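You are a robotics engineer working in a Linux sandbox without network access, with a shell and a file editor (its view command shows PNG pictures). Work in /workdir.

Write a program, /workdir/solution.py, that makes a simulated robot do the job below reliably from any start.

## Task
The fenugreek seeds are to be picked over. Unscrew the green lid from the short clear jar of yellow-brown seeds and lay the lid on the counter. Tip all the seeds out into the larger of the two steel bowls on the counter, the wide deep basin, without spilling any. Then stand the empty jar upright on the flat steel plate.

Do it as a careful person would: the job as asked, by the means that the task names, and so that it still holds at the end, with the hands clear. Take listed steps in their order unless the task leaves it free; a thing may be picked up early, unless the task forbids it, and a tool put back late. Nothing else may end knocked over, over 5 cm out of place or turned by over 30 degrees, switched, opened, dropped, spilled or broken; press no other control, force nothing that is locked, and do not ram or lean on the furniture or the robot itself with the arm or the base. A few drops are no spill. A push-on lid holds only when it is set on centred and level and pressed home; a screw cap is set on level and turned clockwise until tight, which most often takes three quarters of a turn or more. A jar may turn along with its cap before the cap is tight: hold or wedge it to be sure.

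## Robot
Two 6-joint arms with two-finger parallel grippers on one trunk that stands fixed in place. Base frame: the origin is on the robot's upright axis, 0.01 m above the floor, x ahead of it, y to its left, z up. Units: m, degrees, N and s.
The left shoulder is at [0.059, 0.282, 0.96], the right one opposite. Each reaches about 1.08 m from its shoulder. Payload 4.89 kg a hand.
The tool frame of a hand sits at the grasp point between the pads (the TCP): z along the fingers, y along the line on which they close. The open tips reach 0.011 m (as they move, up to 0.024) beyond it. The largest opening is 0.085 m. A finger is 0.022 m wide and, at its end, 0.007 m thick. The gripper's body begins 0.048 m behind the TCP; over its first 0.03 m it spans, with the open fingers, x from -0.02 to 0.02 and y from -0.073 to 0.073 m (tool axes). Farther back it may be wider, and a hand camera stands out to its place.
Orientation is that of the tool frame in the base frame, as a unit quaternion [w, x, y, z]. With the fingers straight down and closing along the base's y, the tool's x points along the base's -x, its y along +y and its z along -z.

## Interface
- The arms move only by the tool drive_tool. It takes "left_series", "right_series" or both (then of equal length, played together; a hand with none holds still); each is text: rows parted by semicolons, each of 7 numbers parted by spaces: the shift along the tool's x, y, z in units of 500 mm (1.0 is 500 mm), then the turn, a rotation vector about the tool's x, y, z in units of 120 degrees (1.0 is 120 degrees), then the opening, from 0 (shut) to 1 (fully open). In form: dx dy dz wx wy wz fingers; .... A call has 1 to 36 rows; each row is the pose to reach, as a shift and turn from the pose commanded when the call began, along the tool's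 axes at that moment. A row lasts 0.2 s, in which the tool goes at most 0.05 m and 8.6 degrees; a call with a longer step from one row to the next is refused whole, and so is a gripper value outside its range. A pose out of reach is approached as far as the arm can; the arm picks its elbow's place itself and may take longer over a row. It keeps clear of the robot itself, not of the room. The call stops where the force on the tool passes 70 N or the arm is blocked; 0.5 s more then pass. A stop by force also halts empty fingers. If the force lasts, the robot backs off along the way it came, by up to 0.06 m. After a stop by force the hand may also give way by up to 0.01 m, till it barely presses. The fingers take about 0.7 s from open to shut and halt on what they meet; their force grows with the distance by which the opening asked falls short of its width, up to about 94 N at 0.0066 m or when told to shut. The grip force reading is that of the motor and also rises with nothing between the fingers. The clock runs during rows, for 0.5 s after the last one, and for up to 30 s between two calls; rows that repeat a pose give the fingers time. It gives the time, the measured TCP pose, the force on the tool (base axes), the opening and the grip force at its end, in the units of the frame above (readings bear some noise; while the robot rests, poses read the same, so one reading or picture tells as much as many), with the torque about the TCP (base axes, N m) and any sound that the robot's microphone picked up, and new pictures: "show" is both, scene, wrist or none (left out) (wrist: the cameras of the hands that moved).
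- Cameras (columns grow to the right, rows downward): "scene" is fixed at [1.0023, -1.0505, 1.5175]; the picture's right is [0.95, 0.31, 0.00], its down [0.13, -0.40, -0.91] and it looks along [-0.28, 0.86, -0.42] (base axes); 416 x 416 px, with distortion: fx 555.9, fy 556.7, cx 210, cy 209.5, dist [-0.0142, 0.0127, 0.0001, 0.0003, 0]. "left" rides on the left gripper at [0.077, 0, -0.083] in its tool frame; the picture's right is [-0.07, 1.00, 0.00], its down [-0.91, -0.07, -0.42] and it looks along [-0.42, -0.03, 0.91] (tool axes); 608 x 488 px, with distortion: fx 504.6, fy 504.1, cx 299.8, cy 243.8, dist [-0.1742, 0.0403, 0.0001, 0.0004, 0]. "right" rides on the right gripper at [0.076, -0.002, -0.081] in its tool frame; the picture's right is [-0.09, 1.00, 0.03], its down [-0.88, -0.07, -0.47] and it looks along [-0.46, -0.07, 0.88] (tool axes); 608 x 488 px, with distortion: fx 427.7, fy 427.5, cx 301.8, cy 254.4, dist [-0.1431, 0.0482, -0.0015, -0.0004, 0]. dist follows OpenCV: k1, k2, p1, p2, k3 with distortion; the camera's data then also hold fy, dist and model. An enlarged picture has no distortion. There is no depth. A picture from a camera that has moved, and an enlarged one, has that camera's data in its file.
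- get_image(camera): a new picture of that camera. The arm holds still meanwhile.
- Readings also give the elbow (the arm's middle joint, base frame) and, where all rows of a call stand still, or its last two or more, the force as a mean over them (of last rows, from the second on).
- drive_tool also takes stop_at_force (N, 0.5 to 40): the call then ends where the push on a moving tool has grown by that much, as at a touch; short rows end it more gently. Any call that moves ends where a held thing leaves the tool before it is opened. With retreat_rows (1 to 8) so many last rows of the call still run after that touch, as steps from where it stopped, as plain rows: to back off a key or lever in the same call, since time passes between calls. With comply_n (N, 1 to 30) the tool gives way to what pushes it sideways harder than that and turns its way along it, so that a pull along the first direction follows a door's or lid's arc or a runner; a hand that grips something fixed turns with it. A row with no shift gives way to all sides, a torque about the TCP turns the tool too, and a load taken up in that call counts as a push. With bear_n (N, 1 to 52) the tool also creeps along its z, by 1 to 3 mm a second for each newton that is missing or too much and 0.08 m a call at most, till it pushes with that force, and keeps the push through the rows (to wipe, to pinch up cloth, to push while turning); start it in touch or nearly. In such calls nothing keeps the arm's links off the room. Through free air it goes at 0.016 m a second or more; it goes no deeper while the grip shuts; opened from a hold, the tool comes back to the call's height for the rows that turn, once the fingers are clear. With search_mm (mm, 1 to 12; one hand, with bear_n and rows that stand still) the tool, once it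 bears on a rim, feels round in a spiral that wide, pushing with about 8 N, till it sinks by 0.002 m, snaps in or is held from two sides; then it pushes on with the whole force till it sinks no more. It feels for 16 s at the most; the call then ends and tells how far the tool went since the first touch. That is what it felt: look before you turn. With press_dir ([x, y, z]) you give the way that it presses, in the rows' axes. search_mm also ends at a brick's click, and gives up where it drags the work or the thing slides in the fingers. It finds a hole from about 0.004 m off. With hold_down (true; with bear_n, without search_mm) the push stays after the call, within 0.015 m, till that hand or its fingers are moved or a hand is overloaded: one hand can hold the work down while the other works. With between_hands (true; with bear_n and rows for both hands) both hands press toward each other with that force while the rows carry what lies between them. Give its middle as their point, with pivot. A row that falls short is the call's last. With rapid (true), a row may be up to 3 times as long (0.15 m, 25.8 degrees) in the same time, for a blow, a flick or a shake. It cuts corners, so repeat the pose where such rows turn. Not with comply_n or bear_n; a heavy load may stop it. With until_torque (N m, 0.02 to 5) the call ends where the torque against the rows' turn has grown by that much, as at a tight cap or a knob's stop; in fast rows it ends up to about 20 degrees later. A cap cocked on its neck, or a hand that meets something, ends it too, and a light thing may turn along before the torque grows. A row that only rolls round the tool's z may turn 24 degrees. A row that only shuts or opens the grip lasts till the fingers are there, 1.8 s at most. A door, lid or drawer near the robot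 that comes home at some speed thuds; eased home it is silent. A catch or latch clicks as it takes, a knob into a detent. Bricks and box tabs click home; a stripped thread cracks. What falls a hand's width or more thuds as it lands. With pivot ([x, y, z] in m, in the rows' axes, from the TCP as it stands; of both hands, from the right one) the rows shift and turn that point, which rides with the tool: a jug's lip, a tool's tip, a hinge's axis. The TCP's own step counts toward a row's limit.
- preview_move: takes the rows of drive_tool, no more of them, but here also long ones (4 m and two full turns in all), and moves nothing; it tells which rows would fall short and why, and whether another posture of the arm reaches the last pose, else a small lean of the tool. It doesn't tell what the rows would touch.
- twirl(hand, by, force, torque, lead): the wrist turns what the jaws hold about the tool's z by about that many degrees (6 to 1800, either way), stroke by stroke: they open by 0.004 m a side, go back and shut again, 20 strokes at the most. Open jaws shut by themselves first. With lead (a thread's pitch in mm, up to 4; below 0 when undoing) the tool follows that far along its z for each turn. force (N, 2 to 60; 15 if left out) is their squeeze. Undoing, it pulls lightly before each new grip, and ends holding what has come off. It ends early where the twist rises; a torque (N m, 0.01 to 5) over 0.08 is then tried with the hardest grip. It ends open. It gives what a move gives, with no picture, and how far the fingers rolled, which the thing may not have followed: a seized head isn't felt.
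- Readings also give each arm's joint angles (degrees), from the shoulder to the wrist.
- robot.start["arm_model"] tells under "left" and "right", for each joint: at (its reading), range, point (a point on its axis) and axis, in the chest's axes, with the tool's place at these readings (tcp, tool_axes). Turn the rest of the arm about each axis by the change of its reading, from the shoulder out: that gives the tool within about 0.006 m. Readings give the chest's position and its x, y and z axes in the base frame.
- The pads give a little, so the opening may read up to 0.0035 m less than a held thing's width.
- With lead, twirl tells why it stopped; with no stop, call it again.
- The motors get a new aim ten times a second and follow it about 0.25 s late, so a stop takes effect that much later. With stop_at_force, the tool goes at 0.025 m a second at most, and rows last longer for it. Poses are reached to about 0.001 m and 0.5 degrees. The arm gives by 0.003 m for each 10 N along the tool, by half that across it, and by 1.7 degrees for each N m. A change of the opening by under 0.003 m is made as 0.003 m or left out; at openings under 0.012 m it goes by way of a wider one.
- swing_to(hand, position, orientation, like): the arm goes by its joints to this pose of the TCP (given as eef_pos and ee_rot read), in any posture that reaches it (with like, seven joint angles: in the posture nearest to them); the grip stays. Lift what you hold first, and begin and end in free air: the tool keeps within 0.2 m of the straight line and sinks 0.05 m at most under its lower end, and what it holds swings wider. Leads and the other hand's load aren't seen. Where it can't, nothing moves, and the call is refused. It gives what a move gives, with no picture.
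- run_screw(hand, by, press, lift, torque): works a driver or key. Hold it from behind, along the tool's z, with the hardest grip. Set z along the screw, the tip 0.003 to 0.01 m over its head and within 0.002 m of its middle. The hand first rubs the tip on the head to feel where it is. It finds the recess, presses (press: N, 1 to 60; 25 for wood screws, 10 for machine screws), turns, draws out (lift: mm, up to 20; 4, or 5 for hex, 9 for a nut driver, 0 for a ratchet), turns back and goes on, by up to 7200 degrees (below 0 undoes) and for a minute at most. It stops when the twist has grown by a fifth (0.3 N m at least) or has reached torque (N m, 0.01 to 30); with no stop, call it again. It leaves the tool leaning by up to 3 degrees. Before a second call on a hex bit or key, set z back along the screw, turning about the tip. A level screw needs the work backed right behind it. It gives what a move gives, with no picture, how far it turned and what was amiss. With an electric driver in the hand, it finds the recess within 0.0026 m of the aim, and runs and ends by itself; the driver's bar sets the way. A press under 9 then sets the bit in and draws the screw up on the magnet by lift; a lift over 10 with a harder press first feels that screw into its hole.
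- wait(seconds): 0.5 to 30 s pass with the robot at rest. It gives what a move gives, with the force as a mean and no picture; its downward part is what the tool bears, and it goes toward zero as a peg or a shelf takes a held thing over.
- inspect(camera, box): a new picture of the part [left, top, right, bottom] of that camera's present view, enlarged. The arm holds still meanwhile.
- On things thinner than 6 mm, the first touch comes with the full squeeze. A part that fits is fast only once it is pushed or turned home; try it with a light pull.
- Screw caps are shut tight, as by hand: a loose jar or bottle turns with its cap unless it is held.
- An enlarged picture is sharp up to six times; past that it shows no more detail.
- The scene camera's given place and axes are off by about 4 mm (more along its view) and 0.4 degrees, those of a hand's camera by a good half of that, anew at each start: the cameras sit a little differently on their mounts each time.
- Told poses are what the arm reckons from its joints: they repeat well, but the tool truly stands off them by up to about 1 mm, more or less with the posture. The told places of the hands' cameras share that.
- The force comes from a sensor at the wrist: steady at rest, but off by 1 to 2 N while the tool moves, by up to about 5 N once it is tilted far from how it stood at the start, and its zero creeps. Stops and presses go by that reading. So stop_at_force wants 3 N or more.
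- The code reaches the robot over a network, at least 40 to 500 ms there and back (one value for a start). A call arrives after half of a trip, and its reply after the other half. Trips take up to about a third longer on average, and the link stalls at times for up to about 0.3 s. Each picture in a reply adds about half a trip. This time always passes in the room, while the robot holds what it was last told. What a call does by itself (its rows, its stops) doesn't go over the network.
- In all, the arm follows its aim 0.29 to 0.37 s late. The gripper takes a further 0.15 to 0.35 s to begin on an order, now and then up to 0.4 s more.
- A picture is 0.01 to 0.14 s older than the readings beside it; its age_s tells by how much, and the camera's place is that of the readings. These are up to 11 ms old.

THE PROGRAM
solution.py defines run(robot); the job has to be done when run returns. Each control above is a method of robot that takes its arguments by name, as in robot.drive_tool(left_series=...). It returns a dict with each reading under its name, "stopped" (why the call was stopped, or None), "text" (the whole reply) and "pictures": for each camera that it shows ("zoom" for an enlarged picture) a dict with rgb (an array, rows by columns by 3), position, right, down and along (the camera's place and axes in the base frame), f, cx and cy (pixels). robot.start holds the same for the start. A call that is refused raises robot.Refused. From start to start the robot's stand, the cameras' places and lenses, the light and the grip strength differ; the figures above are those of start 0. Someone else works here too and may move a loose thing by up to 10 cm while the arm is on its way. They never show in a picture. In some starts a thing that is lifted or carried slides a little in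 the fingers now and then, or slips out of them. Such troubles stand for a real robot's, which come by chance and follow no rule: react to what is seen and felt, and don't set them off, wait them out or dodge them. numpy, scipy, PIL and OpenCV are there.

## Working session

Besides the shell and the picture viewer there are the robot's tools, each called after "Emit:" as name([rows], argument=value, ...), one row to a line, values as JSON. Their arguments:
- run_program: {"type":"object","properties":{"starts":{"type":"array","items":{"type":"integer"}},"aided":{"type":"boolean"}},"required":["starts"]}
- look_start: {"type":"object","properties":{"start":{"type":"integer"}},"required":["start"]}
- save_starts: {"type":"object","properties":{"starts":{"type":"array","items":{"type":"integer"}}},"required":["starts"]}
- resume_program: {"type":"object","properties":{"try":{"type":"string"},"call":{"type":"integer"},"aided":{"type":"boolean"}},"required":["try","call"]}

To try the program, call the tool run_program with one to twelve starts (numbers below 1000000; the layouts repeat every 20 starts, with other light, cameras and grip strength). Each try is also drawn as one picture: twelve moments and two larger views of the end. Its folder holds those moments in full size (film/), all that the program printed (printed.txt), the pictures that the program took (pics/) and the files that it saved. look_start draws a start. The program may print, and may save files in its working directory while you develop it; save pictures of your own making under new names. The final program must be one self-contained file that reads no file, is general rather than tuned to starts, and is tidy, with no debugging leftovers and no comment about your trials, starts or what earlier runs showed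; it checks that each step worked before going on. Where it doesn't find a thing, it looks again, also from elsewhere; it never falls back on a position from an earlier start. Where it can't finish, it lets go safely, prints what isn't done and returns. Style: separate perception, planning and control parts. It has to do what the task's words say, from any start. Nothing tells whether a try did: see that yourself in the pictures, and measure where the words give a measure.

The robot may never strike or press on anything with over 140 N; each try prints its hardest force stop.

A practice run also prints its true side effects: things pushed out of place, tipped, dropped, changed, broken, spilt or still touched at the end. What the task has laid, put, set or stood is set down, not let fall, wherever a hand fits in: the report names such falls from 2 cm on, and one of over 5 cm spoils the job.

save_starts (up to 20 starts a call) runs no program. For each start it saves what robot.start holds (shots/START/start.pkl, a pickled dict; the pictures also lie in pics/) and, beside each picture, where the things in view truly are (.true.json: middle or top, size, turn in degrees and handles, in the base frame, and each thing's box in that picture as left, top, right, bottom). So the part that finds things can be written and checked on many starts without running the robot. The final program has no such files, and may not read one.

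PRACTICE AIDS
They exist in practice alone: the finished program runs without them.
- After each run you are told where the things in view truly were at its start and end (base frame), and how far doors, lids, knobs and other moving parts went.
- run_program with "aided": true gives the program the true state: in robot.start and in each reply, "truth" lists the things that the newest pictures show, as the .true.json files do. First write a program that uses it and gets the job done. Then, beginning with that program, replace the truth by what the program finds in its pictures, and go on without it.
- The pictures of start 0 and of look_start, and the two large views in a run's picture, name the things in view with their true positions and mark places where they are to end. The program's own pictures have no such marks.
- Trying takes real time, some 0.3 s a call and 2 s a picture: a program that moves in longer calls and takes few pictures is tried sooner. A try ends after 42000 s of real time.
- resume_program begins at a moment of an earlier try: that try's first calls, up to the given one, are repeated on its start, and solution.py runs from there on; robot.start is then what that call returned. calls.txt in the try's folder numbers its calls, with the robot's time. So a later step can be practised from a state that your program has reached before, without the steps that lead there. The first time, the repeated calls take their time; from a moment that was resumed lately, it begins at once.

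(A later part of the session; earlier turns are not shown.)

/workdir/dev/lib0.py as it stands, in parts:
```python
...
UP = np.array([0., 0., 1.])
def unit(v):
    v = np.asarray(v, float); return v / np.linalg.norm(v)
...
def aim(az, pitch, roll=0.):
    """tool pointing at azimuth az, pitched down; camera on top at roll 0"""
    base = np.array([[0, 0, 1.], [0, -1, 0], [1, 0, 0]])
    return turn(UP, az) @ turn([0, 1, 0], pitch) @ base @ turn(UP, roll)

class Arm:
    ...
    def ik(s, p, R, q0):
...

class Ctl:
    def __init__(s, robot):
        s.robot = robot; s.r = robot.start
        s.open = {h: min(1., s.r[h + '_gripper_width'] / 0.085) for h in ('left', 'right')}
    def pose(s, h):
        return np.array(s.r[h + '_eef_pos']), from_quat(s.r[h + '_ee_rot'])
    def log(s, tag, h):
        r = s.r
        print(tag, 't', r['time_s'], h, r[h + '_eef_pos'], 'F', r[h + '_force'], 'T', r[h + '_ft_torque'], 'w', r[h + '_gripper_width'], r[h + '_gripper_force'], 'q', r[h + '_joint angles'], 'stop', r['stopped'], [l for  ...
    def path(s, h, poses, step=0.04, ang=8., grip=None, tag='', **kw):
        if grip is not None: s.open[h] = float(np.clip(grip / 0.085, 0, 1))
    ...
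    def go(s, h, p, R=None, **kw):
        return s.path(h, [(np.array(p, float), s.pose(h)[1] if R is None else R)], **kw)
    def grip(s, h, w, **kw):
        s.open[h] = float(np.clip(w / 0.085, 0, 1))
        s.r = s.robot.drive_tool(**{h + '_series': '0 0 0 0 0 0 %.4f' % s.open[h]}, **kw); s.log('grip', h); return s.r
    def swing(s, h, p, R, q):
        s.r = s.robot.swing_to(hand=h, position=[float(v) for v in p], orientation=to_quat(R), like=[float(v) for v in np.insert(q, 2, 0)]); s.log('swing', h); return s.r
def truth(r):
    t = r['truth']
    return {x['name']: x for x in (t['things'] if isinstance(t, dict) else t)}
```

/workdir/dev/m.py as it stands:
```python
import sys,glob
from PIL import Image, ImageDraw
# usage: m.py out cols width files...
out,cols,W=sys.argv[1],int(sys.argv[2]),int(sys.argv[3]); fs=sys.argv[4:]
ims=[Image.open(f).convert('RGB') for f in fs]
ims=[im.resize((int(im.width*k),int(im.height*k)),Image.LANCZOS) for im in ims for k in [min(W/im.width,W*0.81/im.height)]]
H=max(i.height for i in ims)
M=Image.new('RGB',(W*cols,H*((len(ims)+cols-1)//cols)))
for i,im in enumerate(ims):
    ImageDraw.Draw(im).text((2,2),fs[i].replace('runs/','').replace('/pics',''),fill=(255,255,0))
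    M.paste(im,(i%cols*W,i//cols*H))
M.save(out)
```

View /workdir/dev/a.png

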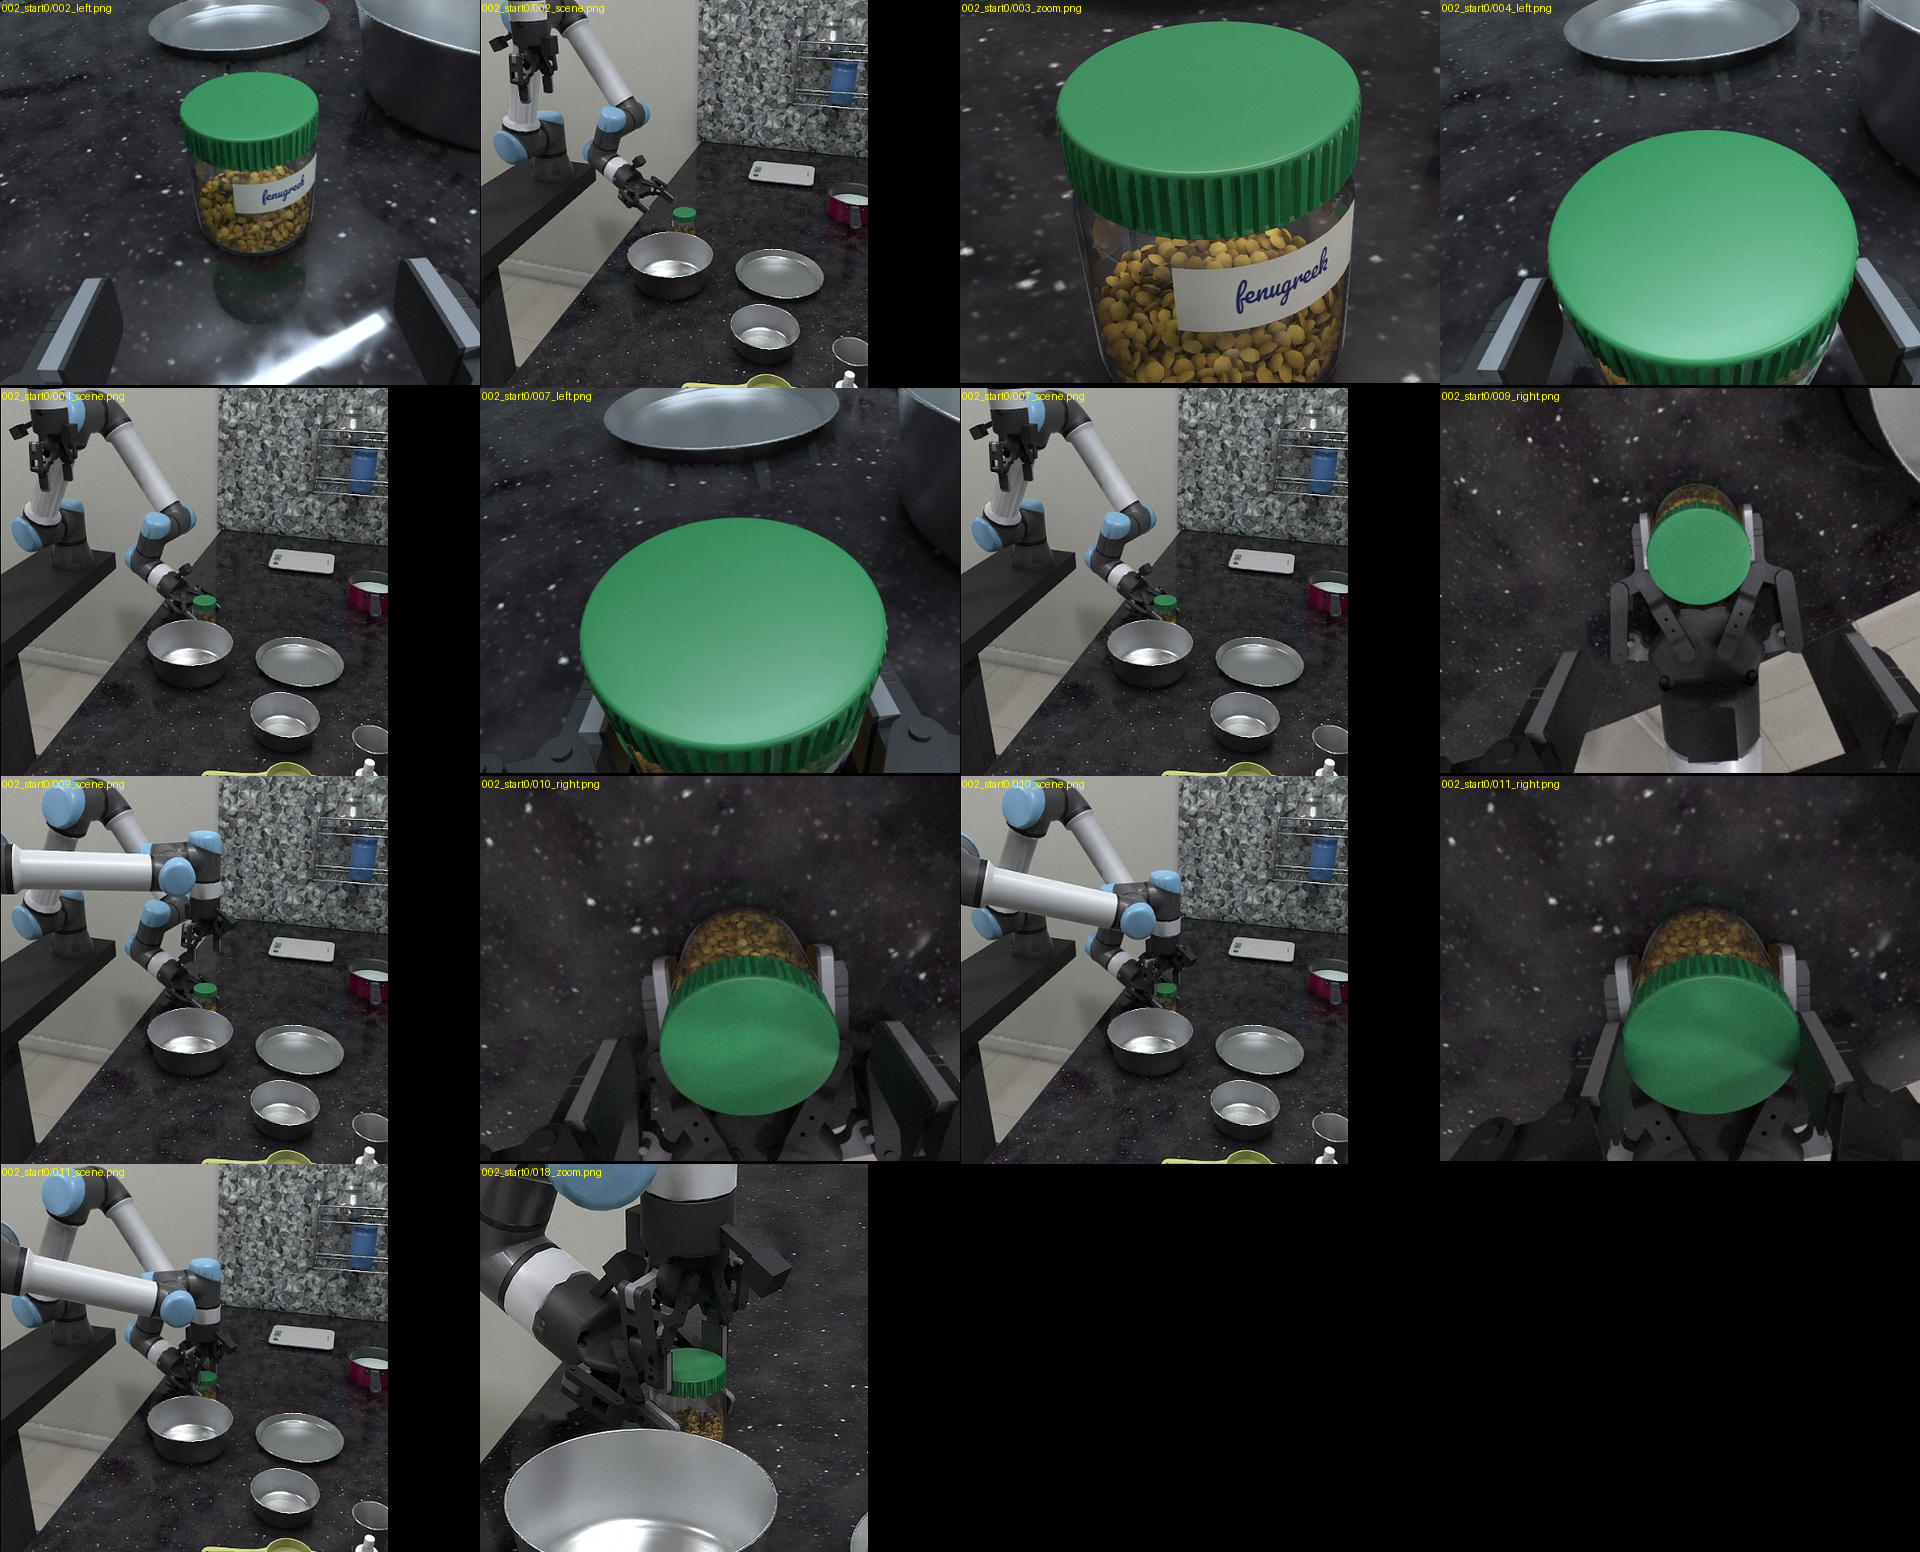

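```bash
cd /workdir; sed -i "s/'time_s','truth'))/'time_s','truth','left joints','right joints'))/" dev/lib0.py
python3 - <<'E'
s=open('/workdir/dev/lib0.py').read()
s=s.replace("'q', r[h + '_joint angles'], ","*(['q', r[h + '_joint angles']] if s.verbose else []), ").replace("class Ctl:\n","class Ctl:\n    verbose = False\n")
s=s.replace("def truth(r):","""    def rel(s, h, d=(0,0,0), rz=0., n=1, tag='', **kw):
        txt=';'.join(' '.join('%.5f' % v for v in np.r_[np.array(d)*k/n/0.5, 0,0,rz*k/n/120, s.open[h]]) for k in range(1,n+1))
        s.r = s.robot.drive_tool(**{h + '_series': txt}, **kw); s.log(tag,h); return s.r
def truth(r):""")
open('/workdir/dev/lib0.py','w').write(s)
E
cat > dev/e2.py <<'E'
def run(robot):
    np.set_printoptions(precision=4,suppress=True)
    c=Ctl(robot); c.open['left']=0.05/0.085
    c.grip('right',0.072); c.rel('right',rz=40,n=3)
    for k in range(7):
        c.grip('right',0.05)
        c.rel('right',rz=-10,n=2,tag='t10')
        c.rel('right',rz=-70,n=6,tag='t80')
        r=c.rel('right',d=(0,0,-0.003),n=2,tag='pull',show='wrist')
        print('  L',r['left_force'],r['left_ft_torque'],[ (t['name'],t['centre'],t['yaw'],t['tilt']) for t in r['truth'] if 'jar' in t['name']])
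        c.rel('right',d=(0,0,0.003),n=1,tag='down')
        c.grip('right',0.072); c.rel('right',rz=80,n=5,tag='back')
    robot.get_image(camera='left')
E
cat dev/lib0.py dev/e2.py > solution.py; cat runs/002_start0/calls.txt | cut -c1-100
```

```text
1 4.1 s swing_to
2 6.1 s drive_tool
3 6.3 s inspect
4 8.6 s drive_tool
5 10.2 s drive_tool
6 11.5 s drive_tool
7 12.8 s drive_tool
8 15.8 s drive_tool
9 18.4 s drive_tool
10 21.2 s drive_tool
11 23.0 s drive_tool
12 23.2 s preview_move
13 23.3 s preview_move
14 23.4 s preview_move
15 23.4 s preview_move
16 23.5 s preview_move
17 23.6 s preview_move
18 23.7 s inspect
```

Emit:
resume_program(try="002_start0", call=11, aided=true)

```text
start 0: the program ran to its end; ended at 95 s after 52 calls; force stops 0; side effects: fenugreek jar is still touched; picture: runs/003_start0/film.png
truly, at the start (base frame, m): fenugreek jar middle [0.65, 0.099, 0.862], turned -89.0 degrees; steel basin middle [0.68, -0.11, 0.865], turned -89.0 degrees; steel plate middle [0.917, -0.023, 0.837], turned -89.0 degrees; jar lid middle [0.65, 0.099, 0.891], turned -89.0 degrees
truly, at the end (base frame, m): fenugreek jar middle [0.651, 0.1, 0.862], turned -86.0 degrees; steel basin middle [0.68, -0.11, 0.865], turned -89.0 degrees; steel plate middle [0.917, -0.023, 0.837], turned -89.0 degrees; jar lid middle [0.65, 0.101, 0.894], turned 112.0 degrees
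truly, parts that move: top drawer unit drawer slides from 0 (shut) to 452 (open) mm: 0 at the start, 0 to 0 on the way, 0 at the end; second drawer unit drawer slides from 0 (shut) to 452 (open) mm: 0 at the start, 0 to 0 on the way, 0 at the end
0.0608 84.0 stop None []
t80 t 70.6 right [0.6506, 0.099, 0.9056] F [1.1, -0.8, 1.0] T [0.13, 0.07, 0.0] w 0.0608 83.5 stop None []
pull t 71.7 right [0.6506, 0.0991, 0.9076] F [0.3, -1.0, 0.1] T [0.13, 0.05, 0.01] w 0.0608 83.2 stop None []
  L [-0.3, 1.5, 2.8] [0.02, 0.34, -0.13] [('fenugreek jar', [0.651, 0.1, 0.862], -86.0, 0), ('jar lid', [0.65, 0.1, 0.897], -48.0, 0)]
down t 72.6 right [0.6508, 0.0991, 0.9054] F [1.0, 0.3, -0.1] T [-0.01, 0.04, 0.01] w 0.0608 84.0 stop None []
grip t 73.9 right [0.6508, 0.0991, 0.9044] F [0.3, -0.1, 0.9] T [0.0, 0.04, 0.02] w 0.0724 0.0 stop None []
back t 75.6 right [0.6504, 0.0995, 0.9045] F [0.2, -1.1, 0.6] T [0.15, 0.02, 0.0] w 0.0724 0.1 stop None []
grip t 77.1 right [0.6508, 0.0992, 0.9049] F [0.7, -0.9, 1.2] T [0.16, -0.01, 0.0] w 0.0608 84.1 stop None []
t10 t 78.1 right [0.6507, 0.0992, 0.9049] F [0.6, 0.1, 0.7] T [0.02, 0.04, 0.01] w 0.0608 84.0 stop None []
t80 t 80.1 right [0.6504, 0.099, 0.9049] F [0.4, -0.8, 0.5] T [0.16, -0.05, 0.0] w 0.0608 83.6 stop None []
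pull t 81.2 right [0.6505, 0.099, 0.9083] F [0.0, -1.1, 0.4] T [0.15, -0.01, 0.0] w 0.0608 83.6 stop None []
  L [-0.3, 2.4, 2.6] [0.0, 0.34, -0.26] [('fenugreek jar', [0.651, 0.1, 0.862], -86.0, 0), ('jar lid', [0.65, 0.1, 0.898], 32.0, 1)]
down t 82.1 right [0.6508, 0.0991, 0.905] F [0.0, -0.3, 1.2] T [0.05, -0.08, 0.0] w 0.0608 83.3 stop None []
grip t 83.4 right [0.6507, 0.0991, 0.905] F [-0.3, -0.5, 0.8] T [0.05, -0.05, 0.01] w 0.0724 0.0 stop None []
back t 85.1 right [0.6504, 0.0994, 0.905] F [0.6, -0.7, -0.6] T [0.07, 0.1, 0.01] w 0.0724 0.1 stop None []
grip t 86.8 right [0.6506, 0.0992, 0.9054] F [1.8, 0.4, 1.2] T [0.07, 0.06, 0.0] w 0.0604 81.9 stop None []
t10 t 87.8 right [0.6506, 0.0992, 0.9054] F [-0.4, -0.2, -0.3] T [0.06, -0.12, 0.0] w 0.0604 81.4 stop None []
t80 t 89.7 right [0.6508, 0.0995, 0.9054] F [0.5, 0.7, 2.8] T [-0.16, 0.08, 0.0] w 0.0604 82.1 stop None []
pull t 90.8 right [0.6506, 0.0994, 0.9078] F [0.4, 0.0, 0.3] T [-0.02, 0.05, -0.01] w 0.0604 81.6 stop None []
  L [0.3, 2.5, 2.7] [0.02, 0.35, -0.26] [('fenugreek jar', [0.651, 0.1, 0.862], -86.0, 0), ('jar lid', [0.65, 0.101, 0.897], 112.0, 1)]
down t 91.7 right [0.6506, 0.0993, 0.9054] F [0.3, -0.7, 2.0] T [0.0, 0.03, 0.01] w 0.0604 81.7 stop None []
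grip t 93.1 right [0.6505, 0.0993, 0.9052] F [0.3, -0.1, 0.4] T [0.0, 0.04, 0.01] w 0.072 0.1 stop None []
back t 94.8 right [0.6504, 0.0991, 0.9052] F [-0.7, -0.5, 0.2] T [0.07, -0.09, -0.01] w 0.072 0.0 stop None []
```

```bash
cd /workdir; grep -v -e ^back -e ^down runs/003_start0/printed.txt | head -30 | sed 's/ stop None \[\]//'
```

```text
grip t 24.4 right [0.6504, 0.0997, 0.9046] F [0.3, -1.3, 0.3] T [0.17, 0.05, 0.02] w 0.0724 0.1
 t 25.7 right [0.6504, 0.0996, 0.9046] F [0.2, -0.5, 0.4] T [0.07, 0.04, 0.0] w 0.0724 0.0
grip t 27.1 right [0.6507, 0.0993, 0.9053] F [2.0, 0.5, 1.6] T [0.12, -0.09, -0.01] w 0.0604 77.9
t10 t 28.2 right [0.6505, 0.0993, 0.9055] F [2.1, 1.1, 0.0] T [0.04, -0.17, 0.01] w 0.0604 78.4
t80 t 30.1 right [0.6508, 0.0993, 0.9063] F [0.7, 0.0, 1.4] T [-0.13, -0.44, 0.01] w 0.0604 78.5
pull t 31.2 right [0.6508, 0.0992, 0.9065] F [-1.2, 1.3, -2.4] T [0.13, 0.13, 0.0] w 0.0604 78.2
  L [1.8, 0.5, 4.4] [-0.01, 0.29, -0.25] [('fenugreek jar', [0.651, 0.1, 0.862], -89.0, 0), ('jar lid', [0.651, 0.1, 0.893], -9.0, 0)]
grip t 34.4 right [0.6509, 0.0992, 0.9063] F [-0.4, -1.1, 0.1] T [0.14, -0.06, -0.01] w 0.072 0.1
grip t 37.5 right [0.6502, 0.0994, 0.9058] F [2.5, 1.0, 1.4] T [0.1, 0.0, 0.01] w 0.0608 86.7
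t10 t 38.6 right [0.6502, 0.0995, 0.906] F [3.0, 1.2, 1.5] T [0.02, 0.0, 0.0] w 0.0608 87.3
t80 t 40.5 right [0.6508, 0.0994, 0.9066] F [-1.7, -1.9, 5.5] T [0.19, 0.19, 0.0] w 0.0608 87.1
pull t 41.6 right [0.6502, 0.0992, 0.907] F [2.9, -1.1, -2.3] T [-0.01, -0.44, 0.0] w 0.0608 87.1
  L [-2.1, 2.9, 3.4] [0.09, 0.56, -0.3] [('fenugreek jar', [0.65, 0.1, 0.862], -88.0, 0), ('jar lid', [0.65, 0.1, 0.894], 72.0, 0)]
grip t 44.8 right [0.6507, 0.0992, 0.9068] F [0.3, -0.6, -0.3] T [0.05, 0.04, 0.0] w 0.072 0.1
grip t 48.2 right [0.6509, 0.0992, 0.9053] F [1.0, 0.1, 1.8] T [0.11, -0.16, 0.01] w 0.0608 85.6
t10 t 49.3 right [0.651, 0.0995, 0.9054] F [1.5, -0.2, 0.3] T [0.1, -0.07, -0.01] w 0.0608 86.3
t80 t 51.2 right [0.6503, 0.0991, 0.9062] F [4.3, 0.5, 3.9] T [0.08, 0.64, 0.01] w 0.0608 85.6
pull t 52.2 right [0.6506, 0.0993, 0.9066] F [3.9, -1.2, -1.9] T [0.16, 0.0, -0.01] w 0.0608 86.1
  L [-4.2, 3.4, 2.3] [-0.17, 0.03, -0.24] [('fenugreek jar', [0.651, 0.1, 0.862], -87.0, 1), ('jar lid', [0.65, 0.1, 0.895], 152.0, 1)]
grip t 54.6 right [0.6502, 0.0992, 0.9046] F [0.0, -0.8, -0.2] T [0.11, 0.0, 0.01] w 0.0724 0.0
grip t 57.8 right [0.6505, 0.0993, 0.9055] F [2.5, 0.5, 1.8] T [0.16, -0.01, 0.0] w 0.0608 85.5
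t10 t 59.0 right [0.6506, 0.0994, 0.9056] F [1.3, 0.3, 3.0] T [0.0, 0.05, -0.01] w 0.0608 86.2
t80 t 60.9 right [0.6503, 0.0994, 0.906] F [0.7, 0.2, 3.5] T [-0.05, 0.04, -0.01] w 0.0608 85.7
pull t 62.0 right [0.6505, 0.0992, 0.9078] F [0.9, 0.1, 0.0] T [0.01, -0.08, 0.0] w 0.0608 86.0
  L [-0.4, 1.1, 2.8] [0.08, 0.32, -0.13] [('fenugreek jar', [0.651, 0.1, 0.862], -86.0, 0), ('jar lid', [0.65, 0.1, 0.896], -128.0, 1)]
grip t 64.2 right [0.6504, 0.0991, 0.9049] F [-0.4, -1.0, 0.6] T [0.13, -0.05, 0.0] w 0.0724 0.2
grip t 67.6 right [0.6506, 0.099, 0.9056] F [1.8, 0.3, 1.2] T [0.05, 0.04, 0.01] w 0.0608 84.0
t10 t 68.7 right [0.6508, 0.0991, 0.9057] F [0.8, -0.5, 0.5] T [0.08, 0.05, 0.01] w 0.0608 84.0
t80 t 70.6 right [0.6506, 0.099, 0.9056] F [1.1, -0.8, 1.0] T [0.13, 0.07, 0.0] w 0.0608 83.5
pull t 71.7 right [0.6506, 0.0991, 0.9076] F [0.3, -1.0, 0.1] T [0.13, 0.05, 0.01] w 0.0608 83.2
```

```bash
cd /workdir; cat > dev/e3.py <<'E'
def run(robot):
    np.set_printoptions(precision=4,suppress=True)
    c=Ctl(robot); c.open['left']=0.05/0.085; c.open['right']=0.05/0.085
    z0=0.828
    p,R=c.pose('right')
    c.go('right',p+UP*0.02,step=0.005)
    c.go('right',p+UP*0.09,step=0.02,show='wrist')
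    robot.get_image(camera='left')
    c.go('right',[0.63,-0.33,p[2]+0.09],aim(-90,90))
    c.go('right',[0.63,-0.33,z0+0.035],show='wrist')
    c.go('right',[0.63,-0.33,z0+0.01],stop_at_force=4,step=0.002,tag='touch')
    c.grip('right',0.08,show='wrist')
    c.go('right',[0.63,-0.33,z0+0.2])
    c.go('right',[0.6,-0.3,z0+0.25],aim(-110,125),show='wrist')
    c.r=robot.wait(seconds=1); c.log('w','left')
    p,R=c.pose('left')
    c.go('left',p+UP*0.13,step=0.02,show='wrist')
    c.r=robot.wait(seconds=1); c.log('w','left')
    B=np.array([0.68,-0.11,0.902]); az=-40
    side=np.array([np.sin(np.radians(az)),-np.cos(np.radians(az)),0])
    tcp=B-side*0.04+UP*0.08
    c.go('left',tcp,aim(az,18),step=0.025,show='wrist')
    for roll in (50,70,85,100,115,130,145,165):
        c.go('left',tcp,aim(az,18,roll),ang=4,show='both',tag=str(roll))
        robot.get_image(camera='right')
    c.path('left',[(tcp,aim(az,18,90)),(tcp,aim(az,18,0))],show='wrist')
    c.r=robot.wait(seconds=1); c.log('w','left')
E
cat dev/lib0.py dev/e3.py > solution.py; grep -n "62.0 s" runs/003_start0/calls.txt
```

```text
38:38 62.0 s drive_tool
```

Emit:
resume_program(try="003_start0", call=38, aided=true)

```text
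start 0: the program ran to its end; ended at 109 s after 31 calls; force stops 0; side effects: fenugreek jar is still touched; picture: runs/004_start0/film.png
truly, at the start (base frame, m): fenugreek jar middle [0.65, 0.099, 0.862], turned -89.0 degrees; steel basin middle [0.68, -0.11, 0.865], turned -89.0 degrees; steel plate middle [0.917, -0.023, 0.837], turned -89.0 degrees; jar lid middle [0.65, 0.099, 0.891], turned -89.0 degrees
truly, at the end (base frame, m): fenugreek jar middle [0.708, -0.078, 0.987], turned -102.0 degrees; steel basin middle [0.68, -0.11, 0.865], turned -89.0 degrees; steel plate middle [0.917, -0.023, 0.837], turned -89.0 degrees; jar lid middle [0.63, -0.329, 0.835], turned 127.0 degrees; steel bowl middle [0.92, -0.263, 0.853], turned -59.0 degrees; teaspoon middle [0.84, -0.523, 0.834], turned 5.0 degrees; strainer middle [0.913, -0.423, 0.847], turned -166.0 degrees
0.03, 0.0] w 0.0608 86.0 stop None []
 t 69.1 right [0.6312, -0.3301, 0.9994] F [0.7, -0.8, -0.3] T [0.1, 0.11, 0.0] w 0.0608 86.0 stop None []
 t 70.6 right [0.6293, -0.3296, 0.8629] F [0.1, -1.4, 0.8] T [0.18, 0.01, 0.01] w 0.0608 85.7 stop None []
touch t 73.4 right [0.63, -0.3296, 0.8474] F [0.0, -0.2, 0.5] T [-0.01, -0.01, 0.01] w 0.0608 85.6 stop stopped in row 11 (right hand): the force on the tool changed by as much as was asked; the commanded pose now lies on the row's line, as far along as the tool got ["stopped in row 11 (right hand): the force on the tool changed by as much as was asked; the commanded pose now lies on the row's line, as far along as the tool got"]
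grip t 74.7 right [0.63, -0.3296, 0.8474] F [-0.1, -0.1, 0.5] T [-0.01, -0.02, 0.01] w 0.0804 0.0 stop None []
 t 76.4 right [0.6294, -0.3306, 1.0283] F [0.1, -0.5, -0.3] T [0.05, 0.02, 0.0] w 0.0804 0.0 stop None []
 t 78.3 right [0.601, -0.2999, 1.0773] F [-1.0, 0.7, 0.0] T [-0.08, -0.13, -0.13] w 0.0804 0.0 stop None []
w t 79.9 left [0.6499, 0.0989, 0.857] F [0.7, 1.8, 2.6] T [0.05, 0.33, -0.18] w 0.062 87.9 stop None []
 t 82.0 left [0.6494, 0.0987, 0.9878] F [1.1, 1.4, 1.5] T [0.03, 0.34, -0.19] w 0.062 88.3 stop None []
w t 83.7 left [0.6493, 0.0987, 0.9875] F [0.8, 1.8, 1.3] T [0.01, 0.31, -0.21] w 0.062 87.9 stop None []
 t 85.9 left [0.7053, -0.0792, 0.9817] F [0.2, 1.9, 0.9] T [0.02, 0.22, -0.15] w 0.062 87.7 stop None []
50 t 89.3 left [0.7065, -0.0789, 0.981] F [0.9, 1.9, 1.2] T [0.05, 0.29, -0.23] w 0.062 92.8 stop None []
70 t 91.4 left [0.706, -0.0794, 0.9826] F [0.7, 1.6, 0.7] T [0.02, 0.2, -0.18] w 0.062 93.3 stop None []
85 t 93.1 left [0.7058, -0.0796, 0.9825] F [0.9, 1.4, 1.0] T [0.05, 0.28, -0.17] w 0.062 92.3 stop None []
100 t 94.8 left [0.7058, -0.0797, 0.9817] F [0.5, 2.2, 0.8] T [0.01, 0.22, -0.24] w 0.062 92.3 stop None []
115 t 96.5 left [0.7051, -0.0795, 0.9813] F [0.6, 2.3, 1.2] T [0.02, 0.27, -0.24] w 0.062 92.3 stop None []
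130 t 98.2 left [0.7059, -0.0786, 0.9825] F [0.6, 1.4, 1.4] T [0.1, 0.25, -0.17] w 0.062 91.1 stop None []
145 t 100.0 left [0.7054, -0.0795, 0.9823] F [0.5, 1.2, 1.6] T [0.11, 0.29, -0.14] w 0.062 86.2 stop None []
165 t 101.8 left [0.7056, -0.0797, 0.9816] F [0.7, 1.6, 1.5] T [0.09, 0.26, -0.19] w 0.062 86.6 stop None []
 t 107.1 left [0.7061, -0.0791, 0.9819] F [0.7, 2.0, 1.4] T [0.06, 0.25, -0.22] w 0.062 86.3 stop None []
w t 108.8 left [0.7061, -0.0791, 0.9821] F [0.7, 1.7, 1.3] T [0.05, 0.24, -0.19] w 0.062 86.4 stop None []
```

```bash
cd /workdir; python3 dev/m.py dev/a.png 5 384 $(ls runs/004_start0/pics/*.png | grep -v -e 000_ -e scene | tail -25)
```

```text
(no output)
```

View /workdir/dev/a.png

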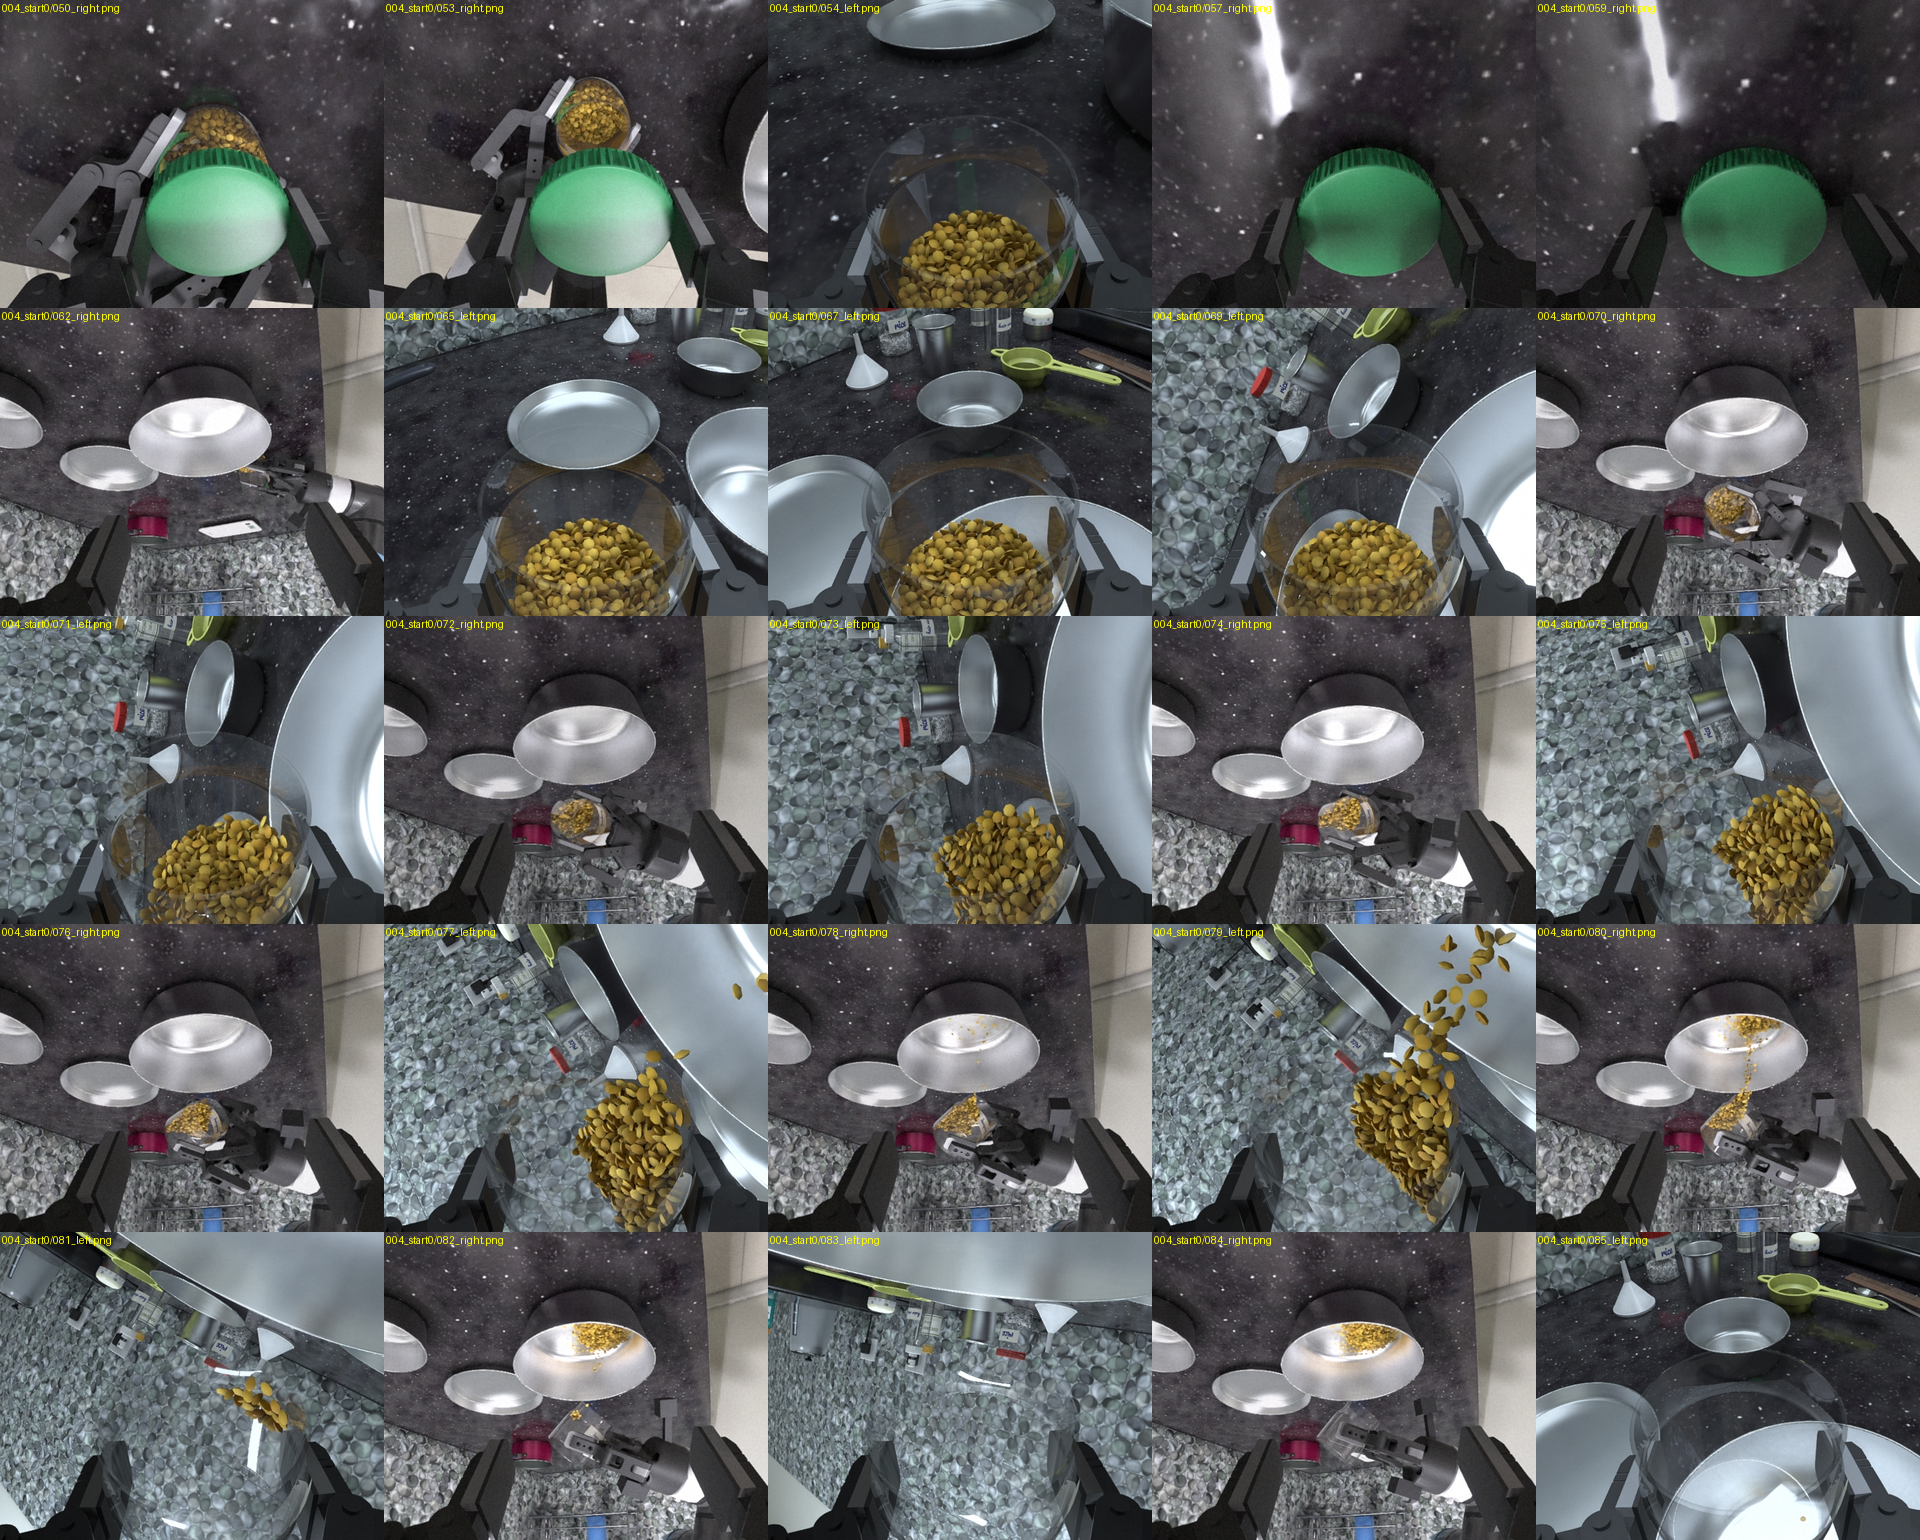

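```bash
cd /workdir; cat > dev/e4.py <<'E'
class Spy:
    def __init__(s, robot):
        s.robot=robot; s.start=robot.start; s.Refused=robot.Refused; s.T=truth(robot.start); s.n=0; s.log=[]
    def __getattr__(s,name):
        def f(**kw):
            r=getattr(s.robot,name)(**kw); s.n+=1
            if 'truth' in r:
                for k,t in truth(r).items():
                    if k in s.T and 'jar' not in k and np.linalg.norm(np.subtract(t['centre'],s.T[k]['centre']))>0.003: print('!!MOVED',s.n,k,s.T[k]['centre'],t['centre'])
                    s.T[k]=t
            s.log.append((s.n,name,kw,{k:v for k,v in r.items() if k!='pictures'}))
            return r
        return f
def log(s,tag,h):
    r=s.r; T=truth(r) if 'truth' in r else {}
    p,R=s.pose(h); k='jar lid' if h=='right' else 'fenugreek jar'
    ex=[l[:90] for l in r['text'].split('\n') if not l.startswith(('left', 'right', 'chest', 'time_s','truth'))]
    print(s.robot.n,tag,r['time_s'],h[0],r[h+'_eef_pos'],'F',r[h+'_force'],'w',r[h+'_gripper_width'],*( [k[-3:],np.round(1000*R.T@(T[k]['centre']-p)),T[k]['tilt']] if k in T else []),*ex)
Ctl.log=log
def run(robot):
    robot=Spy(robot)
    try: job(robot)
    finally: pickle.dump(robot.log,open('log.pkl','wb'))
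    print('.\n'*1300)
def job(robot):
    np.set_printoptions(precision=4,suppress=True)
    c=Ctl(robot); T=robot.T
    A=Arm(robot.start,'left'); B=Arm(robot.start,'right')
    zs=(c.pose('left')[0][2]+c.pose('right')[0][2])/2
    c.go('right',[0.55,-0.3,zs],aim(-150,100),show='wrist')
    p=np.array([0.47,0.2,zs-0.03]); R=aim(-25,35)
    q,ok=A.ik(p,R,[20,20,100,10,-90,0]); c.swing('left',p,R,q); c.r=robot.get_image(camera='left')
    z0=T['fenugreek jar']['foot_top_z'][0]; s=T['fenugreek jar']['size'][0]/0.063
    az=-30; R=aim(az,18); back=-aim(az,0)[:,2]
    G=lambda: np.r_[T['fenugreek jar']['centre'][:2],z0+.03*s]
    c.go('left',G()+back*0.11+UP*0.13,R,show='wrist',tag='pre0')
    for i in range(3):
        g=G(); c.go('left',g+back*0.08+UP*0.01,R,show='wrist',tag='pre')
        if np.linalg.norm(G()-g)>0.003: print('!!JAR MOVED pre'); continue
        c.go('left',g,R,step=0.012,show='wrist',tag='at')
        if np.linalg.norm(G()-g)<0.003: break
        print('!!JAR MOVED at'); c.go('left',g+back*0.16+UP*0.03,R)
    c.grip('left',0.04)
    w=g.copy(); d=unit(np.r_[B.pt[0][:2]-g[:2],0])
    while True:
        q,ok=B.ik(w+UP*0.11,aim(az,90),[30,45,60,100,90,-110])
        if ok and q[2]>22: break
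        w=w+d*0.01
    if np.linalg.norm(w-g)>0.001:
        print('shift',w-g)
        c.path('left',[(g+UP*0.015,R),(w+UP*0.015,R),(w+UP*0.005,R)],step=0.015,show='wrist',tag='shift')
        c.go('left',w-UP*0.01,R,step=0.002,stop_at_force=4,tag='touch')
    top=z0+0.0715*s
    c.go('right',[w[0],w[1]-0.12,top+0.13],aim(az-45,90),show='wrist')
    c.go('right',[w[0],w[1],top+0.06],aim(az-45,90),show='wrist')
    j=T['jar lid']['centre']; top=T['jar lid']['foot_top_z'][1]
    c.go('right',[j[0],j[1],top+0.006],aim(az-45,90),step=0.01,show='wrist',tag='onlid')
    for k in range(6):
        c.grip('right',0.04); wd=c.r['right_gripper_width']
        c.rel('right',d=(0,0,-0.001),rz=-90,n=7,tag='turn')
        if k>=2:
            z=c.pose('right')[0][2]
            c.rel('right',d=(0,0,-0.006),n=2,tag='pull',show='wrist'); print('   L',c.r['left_eef_pos'],c.r['left_force'])
            if c.pose('right')[0][2]-z>0.0045: break
            c.rel('right',d=(0,0,0.006),n=2,tag='down')
        c.grip('right',wd+0.012); c.rel('right',rz=90,n=5,tag='back')
    p,R=c.pose('right')
    c.go('right',p+UP*0.02,step=0.007,show='wrist',tag='lift')
    c.go('right',p+UP*0.05,step=0.015,show='wrist',tag='lift')
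    c.r=robot.get_image(camera='left')
    b=np.array(T['steel basin']['centre']); spot=b+[-0.01,-0.22*s,0]
    c.go('right',[b[0],b[1],p[2]+0.05],aim(-40,90),step=0.03,show='wrist',tag='carry')
    c.go('right',[spot[0],spot[1],p[2]+0.05],aim(-60,90),step=0.03,show='wrist',tag='carry')
    c.go('right',[spot[0],spot[1],z0+0.035],step=0.02,show='wrist',tag='low')
    c.go('right',[spot[0],spot[1],z0+0.01],stop_at_force=4,step=0.002,tag='touch')
    c.grip('right',0.085)
    c.go('right',[spot[0],spot[1],z0+0.2],show='wrist')
    c.go('right',[b[0]-0.02,b[1]-0.2,z0+0.27],aim(-115,110),show='both',tag='watch')
    p,R=c.pose('left')
    c.go('left',p+UP*0.03,step=0.01,show='wrist',tag='lift')
    c.go('left',p+UP*0.11*s,step=0.02,show='wrist',tag='lift')
    if c.r['left_gripper_width']<0.05:
        robot.get_image(camera='right'); robot.get_image(camera='scene'); print('!!JAR LOST'); return
    b=np.array(T['steel basin']['centre']); rim=T['steel basin']['foot_top_z'][1]
    v=b-A.pt[0]; az=np.degrees(np.arctan2(v[1],v[0]))+16
    def pp(roll,pitch,h):
        R=aim(az,pitch,roll); a=R@aim(0,18).T@UP
        Rr=aim(az,pitch,max(roll,100)); a=Rr@aim(0,18).T@UP
        lip=a*0.039*s+unit(-UP+a*a[2])*0.027*s
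        return np.r_[b[:2]-lip[:2],rim+h],R
    c.path('left',[pp(0,18,0.07)],step=0.025,show='wrist',tag='over'); c.r=robot.get_image(camera='right')
    b=np.array(T['steel basin']['centre'])
    c.path('left',[pp(45,18,0.07),pp(90,18,0.07)],ang=6,show='wrist',tag='90')
    c.path('left',[pp(110,18,0.07),pp(130,18,0.07),pp(150,14,0.085)],ang=2,show='wrist',tag='150')
    c.path('left',[pp(172,8,0.105)],ang=2,show='wrist',tag='172'); c.r=robot.get_image(camera='right')
    c.path('left',[pp(130,18,0.09),pp(60,18,0.08),pp(0,18,0.07)],show='wrist',tag='up'); c.r=robot.get_image(camera='right')
    pl=np.array(T['steel plate']['centre']); v=pl-A.pt[0]; az=np.degrees(np.arctan2(v[1],v[0]))-3
    R=aim(az,18); w=np.r_[pl[:2],z0+0.03*s]
    while True:
        q,ok=A.ik(w+UP*0.04,R,[20,60,40,0,-90,0])
        if ok and q[2]>12: break
        w=w-unit(np.r_[v[:2],0])*0.005
    print('short',np.linalg.norm(w[:2]-pl[:2]),q)
    back=-aim(az,0)[:,2]
    c.go('left',w+back*0.14+UP*0.12,R,step=0.025,show='wrist',tag='toplate')
    c.go('left',w+back*0.05+UP*0.05,R,step=0.02,show='wrist',tag='toplate')
    c.go('left',w+UP*0.025,R,step=0.01,show='wrist',tag='overplate'); c.r=robot.get_image(camera='right')
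    c.go('left',w-UP*0.015,R,step=0.002,stop_at_force=4,tag='touch'); print(' dz',c.pose('left')[0]-w)
    c.grip('left',0.085,show='wrist')
    c.go('left',w+back*0.08+UP*0.03,R,step=0.015,show='wrist',tag='away')
    c.go('left',w+back*0.14+UP*0.15,R,show='both',tag='away'); c.r=robot.get_image(camera='right')
E
cat dev/lib0.py dev/e4.py > solution.py
```

```text
(no output)
```

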